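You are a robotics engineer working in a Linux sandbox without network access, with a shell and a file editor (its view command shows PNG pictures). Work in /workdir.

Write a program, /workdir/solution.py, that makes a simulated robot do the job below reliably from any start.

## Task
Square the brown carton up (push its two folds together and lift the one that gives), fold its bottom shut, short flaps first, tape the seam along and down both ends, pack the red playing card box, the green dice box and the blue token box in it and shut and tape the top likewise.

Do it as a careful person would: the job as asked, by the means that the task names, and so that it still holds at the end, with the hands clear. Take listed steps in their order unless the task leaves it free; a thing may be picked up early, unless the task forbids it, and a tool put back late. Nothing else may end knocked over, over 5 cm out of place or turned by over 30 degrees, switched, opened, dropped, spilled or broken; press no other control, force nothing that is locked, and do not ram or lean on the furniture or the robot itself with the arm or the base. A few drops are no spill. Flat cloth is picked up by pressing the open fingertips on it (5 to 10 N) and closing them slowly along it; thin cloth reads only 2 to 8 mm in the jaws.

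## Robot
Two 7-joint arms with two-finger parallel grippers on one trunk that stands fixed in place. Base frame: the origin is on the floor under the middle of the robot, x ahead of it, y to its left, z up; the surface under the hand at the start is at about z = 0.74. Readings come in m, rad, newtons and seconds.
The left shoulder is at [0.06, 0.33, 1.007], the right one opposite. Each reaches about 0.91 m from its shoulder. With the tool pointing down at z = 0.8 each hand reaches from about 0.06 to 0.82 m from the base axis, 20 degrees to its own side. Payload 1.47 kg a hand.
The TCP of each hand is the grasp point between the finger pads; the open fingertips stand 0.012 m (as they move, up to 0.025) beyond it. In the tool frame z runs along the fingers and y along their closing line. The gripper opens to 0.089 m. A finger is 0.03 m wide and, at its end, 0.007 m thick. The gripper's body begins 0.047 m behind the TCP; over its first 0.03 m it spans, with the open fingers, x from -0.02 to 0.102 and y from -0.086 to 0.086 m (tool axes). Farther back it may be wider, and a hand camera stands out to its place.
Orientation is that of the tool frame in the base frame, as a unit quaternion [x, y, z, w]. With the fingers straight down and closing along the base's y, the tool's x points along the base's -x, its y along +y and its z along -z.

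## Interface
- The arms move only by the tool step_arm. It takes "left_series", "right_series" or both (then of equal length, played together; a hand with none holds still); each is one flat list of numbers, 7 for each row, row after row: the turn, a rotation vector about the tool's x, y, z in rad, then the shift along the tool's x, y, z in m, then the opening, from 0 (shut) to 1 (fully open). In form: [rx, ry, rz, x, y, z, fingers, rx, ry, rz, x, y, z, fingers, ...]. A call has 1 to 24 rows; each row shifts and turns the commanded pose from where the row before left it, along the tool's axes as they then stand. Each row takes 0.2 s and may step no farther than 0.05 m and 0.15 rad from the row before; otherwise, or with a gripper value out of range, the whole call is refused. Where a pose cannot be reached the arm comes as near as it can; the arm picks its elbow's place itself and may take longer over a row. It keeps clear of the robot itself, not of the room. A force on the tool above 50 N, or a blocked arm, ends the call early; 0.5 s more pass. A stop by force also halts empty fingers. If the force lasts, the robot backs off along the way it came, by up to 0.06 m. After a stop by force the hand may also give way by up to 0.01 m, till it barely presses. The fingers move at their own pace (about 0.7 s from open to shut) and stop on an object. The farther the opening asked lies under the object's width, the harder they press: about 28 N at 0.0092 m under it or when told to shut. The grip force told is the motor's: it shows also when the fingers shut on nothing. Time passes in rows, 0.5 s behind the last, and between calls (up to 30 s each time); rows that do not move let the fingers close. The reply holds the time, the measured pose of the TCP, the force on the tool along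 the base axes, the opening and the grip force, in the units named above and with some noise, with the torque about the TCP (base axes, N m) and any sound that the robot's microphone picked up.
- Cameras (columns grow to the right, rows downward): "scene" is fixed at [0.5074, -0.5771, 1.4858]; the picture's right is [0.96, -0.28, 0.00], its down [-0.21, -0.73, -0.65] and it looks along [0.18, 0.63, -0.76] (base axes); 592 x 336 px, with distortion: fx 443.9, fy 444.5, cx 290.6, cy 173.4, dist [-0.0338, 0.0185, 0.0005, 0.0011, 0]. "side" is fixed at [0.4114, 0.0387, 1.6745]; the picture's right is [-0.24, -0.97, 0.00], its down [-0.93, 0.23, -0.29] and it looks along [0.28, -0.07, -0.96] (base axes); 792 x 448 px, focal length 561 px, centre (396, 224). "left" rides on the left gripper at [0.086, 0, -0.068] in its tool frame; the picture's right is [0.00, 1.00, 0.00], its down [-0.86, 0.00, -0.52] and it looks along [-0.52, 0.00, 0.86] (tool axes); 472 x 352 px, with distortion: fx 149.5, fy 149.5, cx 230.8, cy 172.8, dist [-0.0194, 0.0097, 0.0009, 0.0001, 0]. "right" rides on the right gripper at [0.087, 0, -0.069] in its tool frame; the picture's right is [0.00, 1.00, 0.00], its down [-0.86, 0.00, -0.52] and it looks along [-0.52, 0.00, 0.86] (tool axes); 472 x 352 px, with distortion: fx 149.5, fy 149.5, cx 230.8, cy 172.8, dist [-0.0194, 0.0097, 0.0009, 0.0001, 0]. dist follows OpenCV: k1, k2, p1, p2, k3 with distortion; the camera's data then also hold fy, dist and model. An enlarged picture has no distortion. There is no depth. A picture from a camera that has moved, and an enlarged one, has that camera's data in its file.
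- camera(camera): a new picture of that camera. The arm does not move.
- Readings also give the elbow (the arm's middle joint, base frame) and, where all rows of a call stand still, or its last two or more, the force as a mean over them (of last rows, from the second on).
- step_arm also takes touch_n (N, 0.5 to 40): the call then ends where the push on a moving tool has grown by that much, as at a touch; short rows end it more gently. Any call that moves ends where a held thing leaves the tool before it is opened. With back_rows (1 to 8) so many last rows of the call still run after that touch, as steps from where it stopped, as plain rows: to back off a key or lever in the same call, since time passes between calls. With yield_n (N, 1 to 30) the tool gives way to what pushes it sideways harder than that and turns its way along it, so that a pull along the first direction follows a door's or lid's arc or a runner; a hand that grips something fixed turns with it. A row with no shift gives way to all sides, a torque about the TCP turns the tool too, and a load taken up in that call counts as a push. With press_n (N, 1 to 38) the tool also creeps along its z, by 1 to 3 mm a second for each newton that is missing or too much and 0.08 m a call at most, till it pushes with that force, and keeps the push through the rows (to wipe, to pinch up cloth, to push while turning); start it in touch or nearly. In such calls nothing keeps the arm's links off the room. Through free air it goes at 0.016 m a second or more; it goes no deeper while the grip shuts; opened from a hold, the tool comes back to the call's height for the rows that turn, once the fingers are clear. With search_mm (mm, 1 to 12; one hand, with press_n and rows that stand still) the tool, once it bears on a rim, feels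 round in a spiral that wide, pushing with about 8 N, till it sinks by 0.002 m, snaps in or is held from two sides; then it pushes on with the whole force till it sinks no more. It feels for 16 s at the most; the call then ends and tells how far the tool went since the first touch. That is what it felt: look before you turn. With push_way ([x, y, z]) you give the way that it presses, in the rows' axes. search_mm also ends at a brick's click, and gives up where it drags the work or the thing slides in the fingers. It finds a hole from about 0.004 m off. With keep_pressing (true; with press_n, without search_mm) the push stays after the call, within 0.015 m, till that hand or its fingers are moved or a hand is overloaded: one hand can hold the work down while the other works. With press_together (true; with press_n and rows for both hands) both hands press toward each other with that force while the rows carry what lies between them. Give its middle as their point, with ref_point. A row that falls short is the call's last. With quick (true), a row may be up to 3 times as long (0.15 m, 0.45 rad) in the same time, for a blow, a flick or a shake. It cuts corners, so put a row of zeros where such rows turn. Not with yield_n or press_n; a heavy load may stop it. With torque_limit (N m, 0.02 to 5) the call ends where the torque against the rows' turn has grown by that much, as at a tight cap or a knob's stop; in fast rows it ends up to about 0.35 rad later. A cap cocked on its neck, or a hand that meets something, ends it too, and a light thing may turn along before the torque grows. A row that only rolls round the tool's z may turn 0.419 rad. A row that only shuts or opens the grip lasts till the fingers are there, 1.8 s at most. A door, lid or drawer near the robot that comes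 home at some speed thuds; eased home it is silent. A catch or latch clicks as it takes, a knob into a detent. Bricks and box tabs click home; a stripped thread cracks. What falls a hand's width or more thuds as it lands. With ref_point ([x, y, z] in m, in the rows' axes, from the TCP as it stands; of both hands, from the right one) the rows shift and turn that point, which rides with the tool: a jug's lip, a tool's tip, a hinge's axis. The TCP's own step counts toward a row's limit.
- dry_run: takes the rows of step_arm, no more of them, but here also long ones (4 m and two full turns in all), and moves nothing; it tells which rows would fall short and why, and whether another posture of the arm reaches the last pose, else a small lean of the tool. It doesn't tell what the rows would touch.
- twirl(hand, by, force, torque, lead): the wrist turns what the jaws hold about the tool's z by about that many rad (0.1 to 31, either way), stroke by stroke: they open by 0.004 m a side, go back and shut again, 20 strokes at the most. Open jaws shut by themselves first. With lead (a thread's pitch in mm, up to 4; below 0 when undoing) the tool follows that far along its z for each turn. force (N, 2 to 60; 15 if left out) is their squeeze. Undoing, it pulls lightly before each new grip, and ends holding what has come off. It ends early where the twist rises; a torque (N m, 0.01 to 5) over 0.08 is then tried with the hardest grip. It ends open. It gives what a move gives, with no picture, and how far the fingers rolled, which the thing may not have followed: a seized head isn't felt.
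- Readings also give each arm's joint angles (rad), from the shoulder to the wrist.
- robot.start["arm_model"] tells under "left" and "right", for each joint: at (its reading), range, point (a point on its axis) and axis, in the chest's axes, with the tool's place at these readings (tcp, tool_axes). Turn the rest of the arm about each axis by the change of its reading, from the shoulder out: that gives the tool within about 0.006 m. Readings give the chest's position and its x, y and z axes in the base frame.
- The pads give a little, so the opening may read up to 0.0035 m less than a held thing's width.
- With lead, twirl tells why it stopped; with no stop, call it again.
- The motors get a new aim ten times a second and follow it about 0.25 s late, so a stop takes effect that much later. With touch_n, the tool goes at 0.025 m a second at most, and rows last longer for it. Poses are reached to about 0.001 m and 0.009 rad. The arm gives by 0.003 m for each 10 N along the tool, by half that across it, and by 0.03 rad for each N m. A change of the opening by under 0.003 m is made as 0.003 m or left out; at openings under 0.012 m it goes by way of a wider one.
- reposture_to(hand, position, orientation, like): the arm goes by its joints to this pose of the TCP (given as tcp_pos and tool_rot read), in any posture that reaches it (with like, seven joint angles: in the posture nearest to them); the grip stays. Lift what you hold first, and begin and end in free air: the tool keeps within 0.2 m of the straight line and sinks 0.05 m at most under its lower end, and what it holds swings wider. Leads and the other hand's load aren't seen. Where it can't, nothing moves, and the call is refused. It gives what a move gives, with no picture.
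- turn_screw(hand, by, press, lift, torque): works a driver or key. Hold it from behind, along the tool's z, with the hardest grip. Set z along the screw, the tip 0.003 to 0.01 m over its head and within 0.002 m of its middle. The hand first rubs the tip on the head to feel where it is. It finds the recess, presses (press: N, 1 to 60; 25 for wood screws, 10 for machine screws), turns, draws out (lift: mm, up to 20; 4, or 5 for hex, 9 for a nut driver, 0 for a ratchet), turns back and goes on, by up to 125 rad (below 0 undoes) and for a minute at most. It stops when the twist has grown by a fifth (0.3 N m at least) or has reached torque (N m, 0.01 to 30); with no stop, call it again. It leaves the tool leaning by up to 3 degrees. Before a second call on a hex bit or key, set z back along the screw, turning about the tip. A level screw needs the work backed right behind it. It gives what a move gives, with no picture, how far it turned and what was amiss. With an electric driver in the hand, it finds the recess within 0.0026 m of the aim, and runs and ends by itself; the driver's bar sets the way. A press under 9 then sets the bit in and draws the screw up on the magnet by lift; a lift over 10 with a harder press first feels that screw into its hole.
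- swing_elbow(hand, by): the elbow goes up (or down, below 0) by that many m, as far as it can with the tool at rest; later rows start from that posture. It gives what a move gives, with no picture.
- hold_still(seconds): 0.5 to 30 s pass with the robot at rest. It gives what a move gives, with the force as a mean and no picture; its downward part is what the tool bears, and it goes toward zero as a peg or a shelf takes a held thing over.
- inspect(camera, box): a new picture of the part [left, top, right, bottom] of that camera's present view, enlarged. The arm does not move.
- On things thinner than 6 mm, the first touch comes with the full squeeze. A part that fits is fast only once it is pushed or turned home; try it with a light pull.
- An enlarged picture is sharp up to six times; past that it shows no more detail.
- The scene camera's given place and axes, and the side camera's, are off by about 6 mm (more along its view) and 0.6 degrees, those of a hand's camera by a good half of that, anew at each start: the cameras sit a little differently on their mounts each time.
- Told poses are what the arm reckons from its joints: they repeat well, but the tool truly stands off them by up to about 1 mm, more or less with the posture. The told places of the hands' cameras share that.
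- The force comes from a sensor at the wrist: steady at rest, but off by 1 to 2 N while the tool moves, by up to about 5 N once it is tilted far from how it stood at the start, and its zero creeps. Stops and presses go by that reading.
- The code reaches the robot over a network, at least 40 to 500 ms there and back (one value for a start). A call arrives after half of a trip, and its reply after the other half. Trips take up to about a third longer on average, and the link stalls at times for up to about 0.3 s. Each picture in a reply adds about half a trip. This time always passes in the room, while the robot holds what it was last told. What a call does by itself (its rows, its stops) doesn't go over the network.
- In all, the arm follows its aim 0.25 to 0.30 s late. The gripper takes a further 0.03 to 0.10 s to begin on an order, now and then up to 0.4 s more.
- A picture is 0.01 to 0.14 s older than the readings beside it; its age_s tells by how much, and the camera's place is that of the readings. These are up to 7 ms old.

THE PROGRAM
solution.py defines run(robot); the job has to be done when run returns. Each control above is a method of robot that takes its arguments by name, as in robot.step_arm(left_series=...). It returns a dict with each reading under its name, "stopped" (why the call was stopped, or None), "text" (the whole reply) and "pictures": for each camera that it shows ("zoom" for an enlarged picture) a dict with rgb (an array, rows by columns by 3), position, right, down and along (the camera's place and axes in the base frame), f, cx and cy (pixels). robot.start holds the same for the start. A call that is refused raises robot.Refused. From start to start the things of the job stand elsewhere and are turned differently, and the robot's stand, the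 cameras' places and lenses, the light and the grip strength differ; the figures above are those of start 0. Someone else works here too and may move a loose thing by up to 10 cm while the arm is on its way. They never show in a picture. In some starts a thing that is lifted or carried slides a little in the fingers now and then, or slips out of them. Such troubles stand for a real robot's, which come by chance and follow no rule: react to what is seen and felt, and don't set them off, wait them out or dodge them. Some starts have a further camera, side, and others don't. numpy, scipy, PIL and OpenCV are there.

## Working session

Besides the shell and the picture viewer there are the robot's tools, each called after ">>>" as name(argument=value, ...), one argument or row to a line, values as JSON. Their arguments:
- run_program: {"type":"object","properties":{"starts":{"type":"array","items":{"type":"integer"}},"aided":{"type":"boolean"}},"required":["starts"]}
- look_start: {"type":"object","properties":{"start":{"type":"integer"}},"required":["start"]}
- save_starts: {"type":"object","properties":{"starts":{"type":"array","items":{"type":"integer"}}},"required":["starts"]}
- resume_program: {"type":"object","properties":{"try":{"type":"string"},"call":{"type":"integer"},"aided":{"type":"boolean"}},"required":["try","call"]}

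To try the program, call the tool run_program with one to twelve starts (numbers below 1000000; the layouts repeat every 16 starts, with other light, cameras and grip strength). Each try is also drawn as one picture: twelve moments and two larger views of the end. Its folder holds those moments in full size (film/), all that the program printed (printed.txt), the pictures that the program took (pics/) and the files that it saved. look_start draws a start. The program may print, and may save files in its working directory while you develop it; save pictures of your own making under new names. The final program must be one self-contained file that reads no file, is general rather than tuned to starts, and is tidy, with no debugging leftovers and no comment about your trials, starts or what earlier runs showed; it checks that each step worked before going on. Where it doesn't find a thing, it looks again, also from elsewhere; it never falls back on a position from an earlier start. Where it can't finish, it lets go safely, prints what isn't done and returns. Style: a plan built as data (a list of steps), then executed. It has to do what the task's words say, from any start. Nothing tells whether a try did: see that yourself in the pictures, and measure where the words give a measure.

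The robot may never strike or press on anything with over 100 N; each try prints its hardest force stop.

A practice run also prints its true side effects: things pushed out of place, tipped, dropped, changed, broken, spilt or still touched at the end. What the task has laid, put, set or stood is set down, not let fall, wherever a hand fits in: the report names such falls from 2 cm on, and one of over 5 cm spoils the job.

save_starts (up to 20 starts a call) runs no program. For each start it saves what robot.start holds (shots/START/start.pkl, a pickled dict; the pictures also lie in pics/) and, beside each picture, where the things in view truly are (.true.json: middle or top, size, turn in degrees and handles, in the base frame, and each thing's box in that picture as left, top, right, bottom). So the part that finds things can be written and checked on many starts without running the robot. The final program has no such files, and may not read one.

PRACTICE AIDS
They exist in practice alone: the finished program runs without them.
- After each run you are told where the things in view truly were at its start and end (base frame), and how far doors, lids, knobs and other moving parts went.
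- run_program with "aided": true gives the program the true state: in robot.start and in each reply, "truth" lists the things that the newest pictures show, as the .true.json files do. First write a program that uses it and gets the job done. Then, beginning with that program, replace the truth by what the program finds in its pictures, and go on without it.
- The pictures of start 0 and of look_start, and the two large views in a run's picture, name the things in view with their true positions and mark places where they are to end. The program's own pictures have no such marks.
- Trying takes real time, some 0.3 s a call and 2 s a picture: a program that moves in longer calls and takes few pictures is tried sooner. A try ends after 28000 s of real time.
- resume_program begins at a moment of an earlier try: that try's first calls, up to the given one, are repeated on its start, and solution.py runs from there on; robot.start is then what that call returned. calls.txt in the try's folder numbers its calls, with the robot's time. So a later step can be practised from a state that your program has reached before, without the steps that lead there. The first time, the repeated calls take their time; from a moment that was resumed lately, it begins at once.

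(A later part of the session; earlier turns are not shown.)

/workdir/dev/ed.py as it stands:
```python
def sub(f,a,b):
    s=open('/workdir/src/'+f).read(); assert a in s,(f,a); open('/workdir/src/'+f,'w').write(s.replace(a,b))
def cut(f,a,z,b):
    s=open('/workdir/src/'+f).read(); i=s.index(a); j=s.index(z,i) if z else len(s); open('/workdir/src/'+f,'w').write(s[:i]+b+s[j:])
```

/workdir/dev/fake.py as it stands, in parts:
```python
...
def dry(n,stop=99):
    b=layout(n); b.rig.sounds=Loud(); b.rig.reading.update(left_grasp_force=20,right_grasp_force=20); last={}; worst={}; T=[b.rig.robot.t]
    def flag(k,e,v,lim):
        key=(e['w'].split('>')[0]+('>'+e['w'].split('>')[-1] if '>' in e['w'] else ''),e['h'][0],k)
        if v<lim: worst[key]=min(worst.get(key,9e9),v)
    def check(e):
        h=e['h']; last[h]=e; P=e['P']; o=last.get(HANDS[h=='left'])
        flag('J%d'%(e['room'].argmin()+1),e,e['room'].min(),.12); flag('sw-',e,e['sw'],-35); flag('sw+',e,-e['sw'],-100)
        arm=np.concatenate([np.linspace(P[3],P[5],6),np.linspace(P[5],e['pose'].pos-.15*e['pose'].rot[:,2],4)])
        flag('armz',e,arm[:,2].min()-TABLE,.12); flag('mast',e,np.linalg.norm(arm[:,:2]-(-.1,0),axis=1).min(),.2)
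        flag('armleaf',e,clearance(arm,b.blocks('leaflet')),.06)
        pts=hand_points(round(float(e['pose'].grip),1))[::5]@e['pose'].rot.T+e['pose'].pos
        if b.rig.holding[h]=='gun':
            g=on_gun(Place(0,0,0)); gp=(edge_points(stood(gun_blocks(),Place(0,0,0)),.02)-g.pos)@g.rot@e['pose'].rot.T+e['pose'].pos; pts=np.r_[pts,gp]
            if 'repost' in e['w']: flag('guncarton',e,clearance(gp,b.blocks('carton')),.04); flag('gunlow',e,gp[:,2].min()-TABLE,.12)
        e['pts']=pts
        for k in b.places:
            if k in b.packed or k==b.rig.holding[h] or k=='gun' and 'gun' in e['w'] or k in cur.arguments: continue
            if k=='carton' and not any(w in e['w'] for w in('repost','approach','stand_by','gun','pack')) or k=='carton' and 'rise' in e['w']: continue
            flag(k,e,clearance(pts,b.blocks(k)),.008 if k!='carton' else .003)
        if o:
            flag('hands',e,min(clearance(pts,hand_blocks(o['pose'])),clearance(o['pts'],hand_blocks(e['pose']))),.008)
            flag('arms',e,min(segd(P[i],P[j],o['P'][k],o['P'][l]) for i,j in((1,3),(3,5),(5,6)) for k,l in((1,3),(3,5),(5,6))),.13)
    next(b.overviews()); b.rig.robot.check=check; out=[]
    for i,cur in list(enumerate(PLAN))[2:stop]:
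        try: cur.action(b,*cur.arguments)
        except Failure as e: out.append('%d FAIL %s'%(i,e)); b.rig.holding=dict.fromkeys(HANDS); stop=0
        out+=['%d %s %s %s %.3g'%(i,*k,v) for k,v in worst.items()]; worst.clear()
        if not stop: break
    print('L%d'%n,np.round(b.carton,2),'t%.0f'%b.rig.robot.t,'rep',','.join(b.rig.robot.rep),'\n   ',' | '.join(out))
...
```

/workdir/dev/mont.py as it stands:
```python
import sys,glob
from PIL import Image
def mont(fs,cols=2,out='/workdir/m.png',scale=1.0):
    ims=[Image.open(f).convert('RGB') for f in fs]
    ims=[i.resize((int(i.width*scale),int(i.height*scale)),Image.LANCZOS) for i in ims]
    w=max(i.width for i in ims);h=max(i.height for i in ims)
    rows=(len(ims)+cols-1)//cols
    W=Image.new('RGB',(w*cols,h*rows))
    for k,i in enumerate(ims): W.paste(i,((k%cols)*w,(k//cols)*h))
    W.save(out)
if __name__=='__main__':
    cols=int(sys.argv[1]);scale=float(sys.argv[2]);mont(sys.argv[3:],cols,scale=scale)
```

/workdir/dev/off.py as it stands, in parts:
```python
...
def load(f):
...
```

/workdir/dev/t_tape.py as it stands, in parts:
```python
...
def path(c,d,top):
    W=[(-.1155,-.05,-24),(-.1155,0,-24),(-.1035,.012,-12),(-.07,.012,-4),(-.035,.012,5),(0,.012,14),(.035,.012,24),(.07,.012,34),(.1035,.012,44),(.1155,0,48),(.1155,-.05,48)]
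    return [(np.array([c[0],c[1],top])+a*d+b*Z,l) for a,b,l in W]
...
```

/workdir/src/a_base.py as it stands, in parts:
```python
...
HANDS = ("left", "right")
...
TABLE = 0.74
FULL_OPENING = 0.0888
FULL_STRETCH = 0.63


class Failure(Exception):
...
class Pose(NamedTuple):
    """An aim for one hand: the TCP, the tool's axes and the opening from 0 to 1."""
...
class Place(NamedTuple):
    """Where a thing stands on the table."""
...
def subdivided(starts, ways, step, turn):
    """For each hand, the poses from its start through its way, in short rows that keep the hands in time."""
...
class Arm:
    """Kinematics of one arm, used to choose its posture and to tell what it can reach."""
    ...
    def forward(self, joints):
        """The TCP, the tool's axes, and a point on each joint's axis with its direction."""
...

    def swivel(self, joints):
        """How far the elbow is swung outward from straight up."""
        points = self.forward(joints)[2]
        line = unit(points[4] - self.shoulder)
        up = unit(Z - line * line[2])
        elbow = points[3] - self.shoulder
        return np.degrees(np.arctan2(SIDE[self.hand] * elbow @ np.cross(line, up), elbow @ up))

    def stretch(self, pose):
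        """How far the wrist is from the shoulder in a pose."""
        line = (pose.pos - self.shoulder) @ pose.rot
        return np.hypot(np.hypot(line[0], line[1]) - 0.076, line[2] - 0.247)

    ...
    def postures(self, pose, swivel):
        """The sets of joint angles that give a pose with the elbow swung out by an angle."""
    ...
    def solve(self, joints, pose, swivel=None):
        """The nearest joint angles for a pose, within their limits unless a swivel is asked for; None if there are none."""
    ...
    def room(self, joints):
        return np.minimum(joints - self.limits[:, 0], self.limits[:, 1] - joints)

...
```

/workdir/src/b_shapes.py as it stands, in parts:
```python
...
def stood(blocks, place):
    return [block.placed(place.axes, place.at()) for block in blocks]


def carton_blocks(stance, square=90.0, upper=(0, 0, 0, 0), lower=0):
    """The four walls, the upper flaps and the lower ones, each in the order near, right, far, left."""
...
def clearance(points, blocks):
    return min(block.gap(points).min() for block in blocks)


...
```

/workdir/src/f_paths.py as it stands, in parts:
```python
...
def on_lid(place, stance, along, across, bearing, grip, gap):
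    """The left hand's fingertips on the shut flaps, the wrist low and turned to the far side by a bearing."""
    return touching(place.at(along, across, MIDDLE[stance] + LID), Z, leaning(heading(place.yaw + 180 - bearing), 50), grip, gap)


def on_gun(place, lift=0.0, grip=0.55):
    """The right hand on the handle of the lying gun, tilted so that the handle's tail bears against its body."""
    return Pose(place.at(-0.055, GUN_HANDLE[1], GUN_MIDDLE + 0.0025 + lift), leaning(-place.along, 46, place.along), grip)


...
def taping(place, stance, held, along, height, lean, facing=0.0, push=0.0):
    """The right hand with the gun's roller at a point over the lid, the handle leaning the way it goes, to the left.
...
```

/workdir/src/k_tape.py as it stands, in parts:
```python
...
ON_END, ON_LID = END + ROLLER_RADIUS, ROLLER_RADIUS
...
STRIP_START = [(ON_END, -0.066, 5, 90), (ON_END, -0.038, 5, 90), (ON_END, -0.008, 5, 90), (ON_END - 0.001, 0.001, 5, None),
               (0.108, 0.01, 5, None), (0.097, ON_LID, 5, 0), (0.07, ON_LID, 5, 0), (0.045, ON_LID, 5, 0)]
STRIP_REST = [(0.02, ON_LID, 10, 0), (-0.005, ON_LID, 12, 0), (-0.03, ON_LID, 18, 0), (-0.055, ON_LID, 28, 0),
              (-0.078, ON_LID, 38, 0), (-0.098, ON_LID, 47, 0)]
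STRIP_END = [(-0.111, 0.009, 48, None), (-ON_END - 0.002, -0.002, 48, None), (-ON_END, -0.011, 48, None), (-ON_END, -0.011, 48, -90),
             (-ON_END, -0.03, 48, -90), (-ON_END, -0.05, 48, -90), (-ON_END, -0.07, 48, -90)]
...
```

View /workdir/runs/046_start9/film.png

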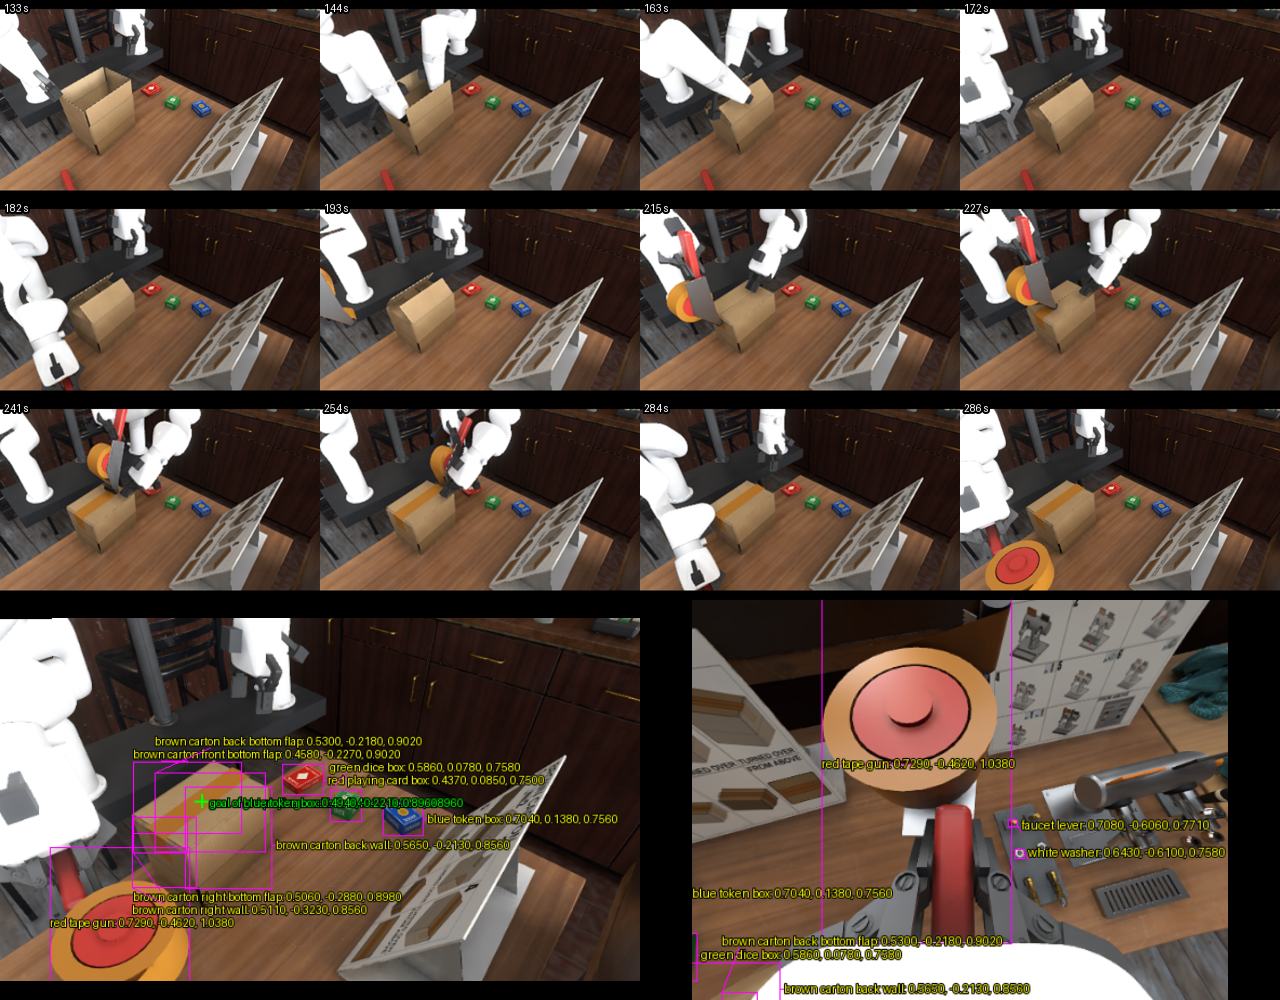

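```bash
cd /workdir/dev; tail -3 ../runs/046_start9/calls.txt | cut -c1-300; cat > /tmp/t.py <<'E'
import sys; sys.path.insert(0,'/workdir/dev')
from off import *
S=pickle.load(open('/workdir/shots/9/start.pkl','rb'))
arm=Arm('right',S['arm_model']['right'],np.array(S['chest position']))
B=stood(carton_blocks('on flaps',88.5,(90,)*4),Place(.494,-.222,-80.5))
for sw,lift in((30,.0125),(17,0),(0,0),(-15,0),(50,0)):
  for q in arm.postures(on_gun(Place(.72,-.456,-10),lift),sw):
    p,R,P,A=arm.forward(q); print(sw,np.round(q,1),np.round(P[5],3),np.round(A[5],2),[round(clearance(P[5]+k*A[5],B),3) for k in(-.04,0,.02,.04,.06)])
E
python /tmp/t.py; python mont.py 2 1 ../runs/046_start9/film/10_284s.png ../runs/046_start9/film/04_182s.png ../runs/046_start9/film/09_254s.png ../runs/046_start9/film/02_163s.png; ls -la m.png ../m.png
```

```text
161 282.0 s step_arm
162 284.2 s step_arm
163 286.3 s step_arm
30 [ 2.1 -0.8 -2.4  1.9 -2.4  0.3  1.9] [ 0.492 -0.506  0.972] [-0.7  -0.19 -0.68] [np.float64(0.202), np.float64(0.193), np.float64(0.19), np.float64(0.187), np.float64(0.187)]
30 [-1.   0.8  0.8  1.9 -2.4  0.3  1.9] [ 0.492 -0.506  0.972] [-0.7  -0.19 -0.68] [np.float64(0.202), np.float64(0.193), np.float64(0.19), np.float64(0.187), np.float64(0.187)]
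30 [ 2.4 -0.8 -2.4  2.2  0.6 -0.6 -0.9] [ 0.466 -0.368  0.921] [0.64 0.52 0.56] [np.float64(0.054), np.float64(0.044), np.float64(0.045), np.float64(0.049), np.float64(0.055)]
30 [-0.8  0.8  0.7  2.2  0.6 -0.6 -0.9] [ 0.466 -0.368  0.921] [0.64 0.52 0.56] [np.float64(0.054), np.float64(0.044), np.float64(0.045), np.float64(0.049), np.float64(0.055)]
17 [ 2.4 -0.7 -2.7  1.9 -2.7  0.2  2.3] [ 0.515 -0.492  0.981] [-0.61 -0.6  -0.51] [np.float64(0.18), np.float64(0.187), np.float64(0.192), np.float64(0.198), np.float64(0.204)]
17 [-0.7  0.7  0.5  1.9 -2.7  0.2  2.3] [ 0.515 -0.492  0.981] [-0.61 -0.6  -0.51] [np.float64(0.18), np.float64(0.187), np.float64(0.192), np.float64(0.198), np.float64(0.204)]
17 [ 2.6 -0.7 -2.7  2.2  0.3 -0.6 -0.5] [ 0.448 -0.388  0.895] [0.48 0.81 0.34] [np.float64(0.088), np.float64(0.055), np.float64(0.041), np.float64(0.028), np.float64(0.02)]
17 [-0.6  0.7  0.4  2.2  0.3 -0.6 -0.5] [ 0.448 -0.389  0.895] [0.48 0.81 0.34] [np.float64(0.088), np.float64(0.055), np.float64(0.041), np.float64(0.028), np.float64(0.02)]
0 [-0.2  0.7 -0.   2.2 -0.1 -0.5  0. ] [ 0.436 -0.426  0.888] [ 0.15  0.99 -0.03] [np.float64(0.132), np.float64(0.092), np.float64(0.072), np.float64(0.052), np.float64(0.033)]
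0 [-0.2  0.7  0.   2.2 -0.1 -0.5  0. ] [ 0.436 -0.425  0.888] [ 0.15  0.99 -0.03] [np.float64(0.132), np.float64(0.092), np.float64(0.072), np.float64(0.052), np.float64(0.032)]
-15 [ 0.2  0.7 -0.4  1.9  2.6  0.2 -2.3] [ 0.533 -0.383  0.98 ] [ 0.38 -0.76  0.53] [np.float64(0.065), np.float64(0.101), np.float64(0.12), np.float64(0.139), np.float64(0.158)]
-15 [-2.9 -0.7  2.7  1.9  2.6  0.2 -2.3] [ 0.533 -0.383  0.98 ] [ 0.38 -0.76  0.53] [np.float64(0.065), np.float64(0.102), np.float64(0.12), np.float64(0.139), np.float64(0.158)]
-15 [ 0.   0.7 -0.4  2.2 -0.4 -0.6  0.5] [ 0.436 -0.459  0.895] [-0.17  0.93 -0.34] [np.float64(0.162), np.float64(0.125), np.float64(0.107), np.float64(0.089), np.float64(0.071)]
50 [ 1.9 -1.1 -2.1  2.  -2.4  0.5  1.5] [ 0.474 -0.507  0.941] [-0.68  0.15 -0.72] [np.float64(0.199), np.float64(0.181), np.float64(0.173), np.float64(0.168), np.float64(0.164)]
50 [-1.3  1.1  1.   2.  -2.4  0.5  1.5] [ 0.473 -0.507  0.941] [-0.68  0.15 -0.72] [np.float64(0.199), np.float64(0.181), np.float64(0.173), np.float64(0.168), np.float64(0.164)]
50 [ 2.2 -1.1 -2.1  2.1  0.7 -0.8 -1.3] [ 0.488 -0.357  0.929] [0.71 0.13 0.7 ] [np.float64(0.031), np.float64(0.043), np.float64(0.053), np.float64(0.062), np.float64(0.074)]
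50 [-1.   1.1  1.   2.1  0.7 -0.8 -1.3] [ 0.488 -0.357  0.929] [0.71 0.13 0.7 ] [np.float64(0.031), np.float64(0.043), np.float64(0.053), np.float64(0.062), np.float64(0.074)]
-rw-r--r-- 1 agent agent 904413 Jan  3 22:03 ../m.pngls: cannot access 'm.png': No such file or directory
```

View /workdir/m.png

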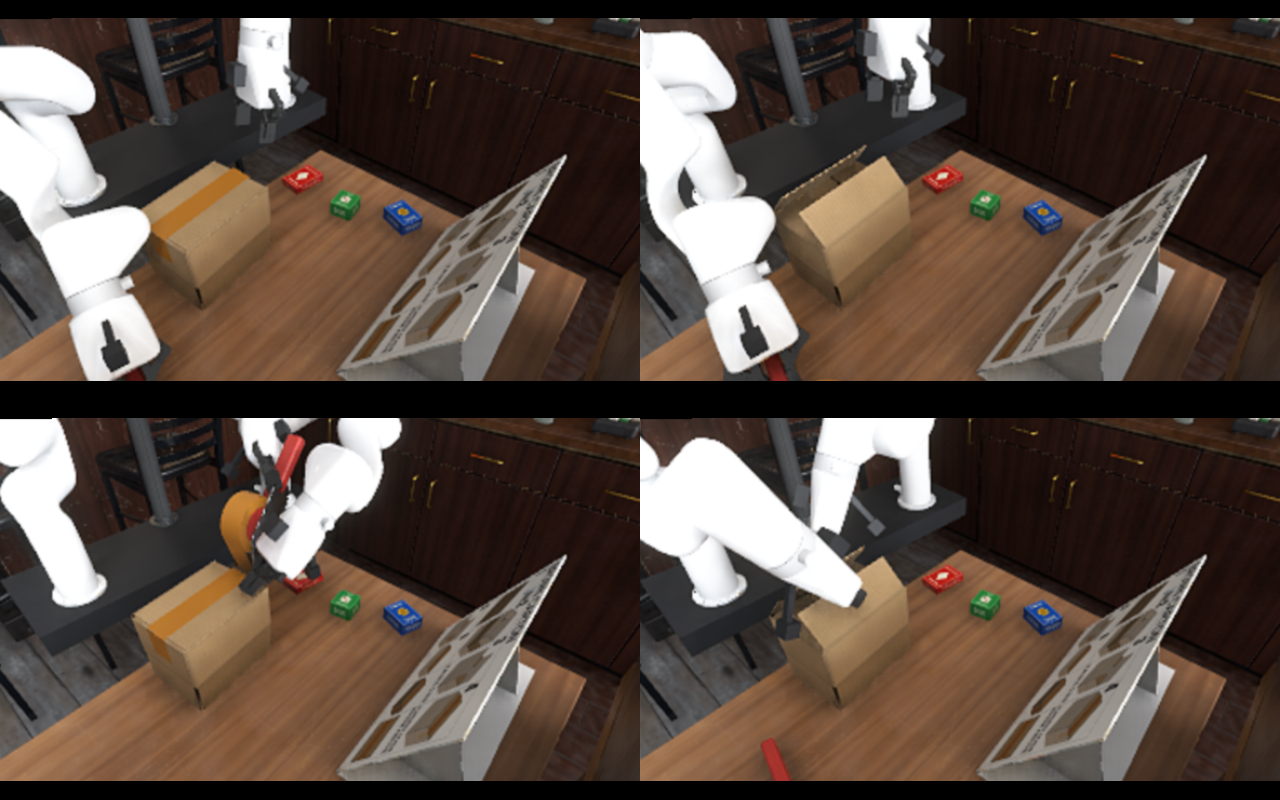

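```bash
cd /workdir/dev; cat > /tmp/e.py <<'E'
import sys; sys.path.insert(0,'/workdir/dev')
from ed import *
sub('a_base.py','''    def swivel(self, joints):''','''    def links(self, joints):
        """The middles of balls of LINK_RADIUS that enclose the elbow, the forearm and the wrist."""
        _, rot, points, axes = self.forward(joints)
        return np.array([points[3], points[6], points[6] - 0.1 * rot[:, 2],
                         *(points[5] - back * axes[4] + aside * axes[5] for back, aside in (
                             (0.28, 0), (0.22, 0), (0.16, 0), (0.1, -0.02), (0.05, -0.04), (0, -0.04), (0, 0), (0, 0.04)))])

    def swivel(self, joints):''')
sub('a_base.py','FULL_STRETCH = 0.63\n','FULL_STRETCH = 0.63\nLINK_RADIUS = 0.046\n')
E
python /tmp/e.py; cat > /tmp/t.py <<'E'
import sys; sys.path.insert(0,'/workdir/dev')
from off import *
S=pickle.load(open('/workdir/shots/9/start.pkl','rb'))
A={h:Arm(h,S['arm_model'][h],np.array(S['chest position'])) for h in HANDS}
g=on_gun(Place(0,0,0)); held=Pose((TABLE*Z-g.pos)@g.rot,g.rot.T,0.0)
def track(arm,q,way):
    T=[q]
    for p in subdivided({'h':way[0]},{'h':way},.03,.15)['h']:
        T.append(arm.solve(T[-1],p))
        if T[-1] is None: return None
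    return np.array(T)
for pl in(Place(.493,-.221,-81),Place(.46,-.19,-75.6),Place(.49,-.15,-76.8)):
  for st in('on flaps','upright'):
    way=[taping(pl,st,held,*w) for *w,_ in STRIP_START+STRIP_REST+STRIP_END]+[taping(pl,st,held,-ON_END-.02,-.066,35)]
    print(pl,st); R=[]
    for sw in(10,30,50,70):
        for q in A['right'].postures(way[0],sw)[:4]:
            if q[1]>0: continue
            T=track(A['right'],q,way)
            if T is not None: R.append(np.concatenate([A['right'].links(t) for t in T[8:]])); print('   R',sw,np.round(q[4:],1),'end sw %.0f'%A['right'].swivel(T[-1]),'room %.2f'%A['right'].room(T).min())
    for b in(25,38):
      o=[]
      for sw in(20,45,65,85):
        for q in A['left'].postures(on_lid(pl,st,-.062,.061,b,0,0),sw):
            if q[1]>0 : continue
            o.append('%d %s %s'%(sw,np.round(q[5:],1),[int(1e3*np.linalg.norm(A['left'].links(q)[:,None]-r,axis=-1).min())-92 for r in R]))
      print('   L b%d st%.2f'%(b,A['left'].stretch(on_lid(pl,st,-.062,.061,b,0,0))),' | '.join(o))
E
python /tmp/t.py
```

```text
Place(x=0.493, y=-0.221, yaw=-81) on flaps
   R 10 [-0.1  0.2  2.9] end sw -90 room 0.00
   R 10 [-0.1  0.2  3. ] end sw -90 room 0.00
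   R 30 [-0.9  0.4 -2.8] end sw -0 room 0.20
   R 30 [ 2.2 -0.7  0.7] end sw -14 room 0.32
   R 50 [-1.2  0.6 -2.6] end sw 0 room 0.40
   R 50 [ 1.8 -0.9  0.9] end sw -32 room 0.37
   R 70 [-1.4  0.9 -2.5] end sw 0 room 0.51
   L b25 st0.54 20 [0.9 1.4] [63, 63, 63, 1, 63, 3, 63] | 45 [0.7 1.8] [79, 79, 79, 51, 79, 53, 79] | 65 [0.8 2.1] [82, 82, 82, 82, 82, 82, 82] | 65 [0.8 2.1] [82, 82, 82, 82, 82, 82, 82] | 85 [0.9 2.3] [88, 88, 88, 88, 88, 88, 88] | 85 [0.9 2.3] [88, 88, 88, 88, 88, 88, 88]
   L b38 st0.59 20 [1.1 1.4] [45, 45, 45, -25, 45, -25, 45] | 65 [1.1 1.8] [124, 124, 124, 50, 124, 58, 124] | 85 [1.2 2. ] [128, 128, 128, 74, 128, 77, 128] | 85 [1.2 2. ] [128, 128, 128, 74, 128, 77, 128]
Place(x=0.493, y=-0.221, yaw=-81) upright
   R 30 [-1.3  0.2 -2.4] end sw -0 room 0.43
   R 30 [ 1.7 -0.6  1.1] end sw -20 room 0.46
   R 50 [-1.6  0.5 -2.3] end sw -2 room 0.52
   R 50 [ 1.6 -0.9  1.2] end sw -34 room 0.38
   R 70 [-1.7  0.8 -2.4] end sw -6 room 0.52
   L b25 st0.54 20 [0.8 1.3] [70, 4, 70, 4, 70] | 45 [0.6 1.7] [80, 44, 80, 48, 80] | 65 [0.7 2. ] [80, 80, 80, 80, 80] | 65 [0.7 2. ] [80, 80, 80, 80, 80] | 85 [0.8 2.2] [86, 86, 86, 86, 86] | 85 [0.8 2.2] [86, 86, 86, 86, 86]
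   L b38 st0.58 20 [1.1 1.3] [49, -26, 49, -27, 49] | 65 [1.  1.7] [124, 50, 124, 53, 124] | 85 [1.1 1.9] [126, 64, 126, 69, 126] | 85 [1.1 1.9] [126, 64, 126, 69, 126]
Place(x=0.46, y=-0.19, yaw=-75.6) on flaps
   R 10 [-0.   0.3  2.9] end sw -92 room 0.00
   R 10 [-0.   0.3  2.9] end sw -92 room 0.00
   R 30 [-0.8  0.4 -2.9] end sw -2 room 0.12
   R 30 [ 2.2 -0.7  0.6] end sw -6 room 0.25
   R 50 [-1.2  0.6 -2.6] end sw -0 room 0.34
   R 50 [ 1.9 -0.9  0.9] end sw -22 room 0.39
   R 70 [-1.4  0.9 -2.5] end sw 1 room 0.47
   L b25 st0.47 20 [-1.  -1.6] [63, 63, 63, 0, 63, -4, 63] | 45 [0.5 1.8] [79, 79, 79, 79, 79, 79, 79] | 65 [0.6 2.2] [87, 87, 87, 87, 87, 87, 87] | 65 [0.6 2.2] [87, 87, 87, 87, 87, 87, 87] | 85 [0.8 2.5] [99, 99, 99, 99, 99, 99, 99] | 85 [0.8 2.5] [99, 99, 99, 99, 99, 99, 99]
   L b38 st0.52 45 [0.8 1.6] [124, 124, 124, 79, 124, 82, 124] | 65 [0.8 1.9] [127, 127, 127, 124, 127, 124, 127] | 85 [1.  2.2] [135, 135, 135, 135, 135, 135, 135] | 85 [1.  2.2] [135, 135, 135, 135, 135, 135, 135]
Place(x=0.46, y=-0.19, yaw=-75.6) upright
   R 10 [-0.1 -0.   2.9] end sw -100 room 0.00
   R 10 [-0.1 -0.   2.9] end sw -100 room 0.00
   R 30 [-1.3  0.2 -2.5] end sw 1 room 0.35
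   R 30 [ 1.8 -0.6  1.1] end sw -13 room 0.40
   R 50 [-1.5  0.5 -2.4] end sw -0 room 0.45
   R 50 [ 1.6 -0.9  1.2] end sw -27 room 0.51
   R 70 [-1.6  0.8 -2.4] end sw -2 room 0.45
   L b25 st0.47 20 [-0.9 -1.7] [76, 76, 76, 10, 76, 7, 76] | 45 [0.4 1.7] [80, 80, 80, 80, 80, 80, 80] | 65 [0.5 2.2] [85, 85, 85, 85, 85, 85, 85] | 65 [0.5 2.2] [85, 85, 85, 85, 85, 85, 85] | 85 [0.7 2.4] [96, 96, 96, 96, 96, 96, 96] | 85 [0.7 2.4] [96, 96, 96, 96, 96, 96, 96]
   L b38 st0.51 45 [0.7 1.5] [126, 126, 126, 86, 126, 83, 126] | 65 [0.8 1.9] [125, 125, 125, 125, 125, 125, 125] | 85 [0.9 2.1] [132, 132, 132, 132, 132, 132, 132] | 85 [0.9 2.1] [132, 132, 132, 132, 132, 132, 132]
Place(x=0.49, y=-0.15, yaw=-76.8) on flaps
   R 10 [ 2.7 -0.5  0.3] end sw 2 room 0.09
   R 30 [-1.   0.4 -2.6] end sw 1 room 0.38
   R 30 [ 2.  -0.7  0.9] end sw -29 room 0.27
   R 50 [-1.3  0.7 -2.4] end sw -3 room 0.54
   R 70 [-1.5  1.  -2.3] end sw -7 room 0.63
   L b25 st0.49 20 [0.8 1.3] [2, 67, 6, 67, 67] | 20 [-1.2 -1.6] [-34, 21, -34, 21, 20] | 45 [0.6 1.7] [59, 79, 63, 79, 79] | 65 [0.7 2.1] [83, 83, 83, 83, 83] | 85 [0.9 2.3] [91, 91, 91, 91, 91] | 85 [0.9 2.3] [91, 91, 91, 91, 91]
   L b38 st0.53 45 [0.9 1.6] [38, 119, 44, 119, 119] | 65 [1.  1.8] [76, 125, 83, 125, 125] | 85 [1.1 2. ] [104, 130, 110, 130, 130]
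Place(x=0.49, y=-0.15, yaw=-76.8) upright
   R 10 [-0.9 -0.  -2.6] end sw 6 room 0.31
   R 10 [ 2.1 -0.3  1. ] end sw -12 room 0.29
   R 30 [-1.5  0.3 -2.2] end sw -2 room 0.55
   R 30 [ 1.7 -0.6  1.3] end sw -32 room 0.38
   R 50 [-1.6  0.6 -2.2] end sw -7 room 0.55
   R 70 [-1.7  0.9 -2.2] end sw -19 room 0.54
   L b25 st0.48 20 [-1.1 -1.7] [28, -28, 28, -33, 28, 28] | 45 [0.5 1.6] [81, 58, 81, 59, 81, 81] | 65 [0.6 2. ] [81, 81, 81, 81, 81, 81] | 65 [0.6 2. ] [81, 81, 81, 81, 81, 81] | 85 [0.8 2.3] [89, 89, 89, 89, 89, 89] | 85 [0.8 2.3] [89, 89, 89, 89, 89, 89]
   L b38 st0.53 45 [0.8 1.5] [124, 39, 124, 41, 124, 124] | 65 [0.9 1.8] [124, 79, 124, 82, 124, 124] | 85 [1. 2.] [128, 97, 128, 101, 128, 128]
```

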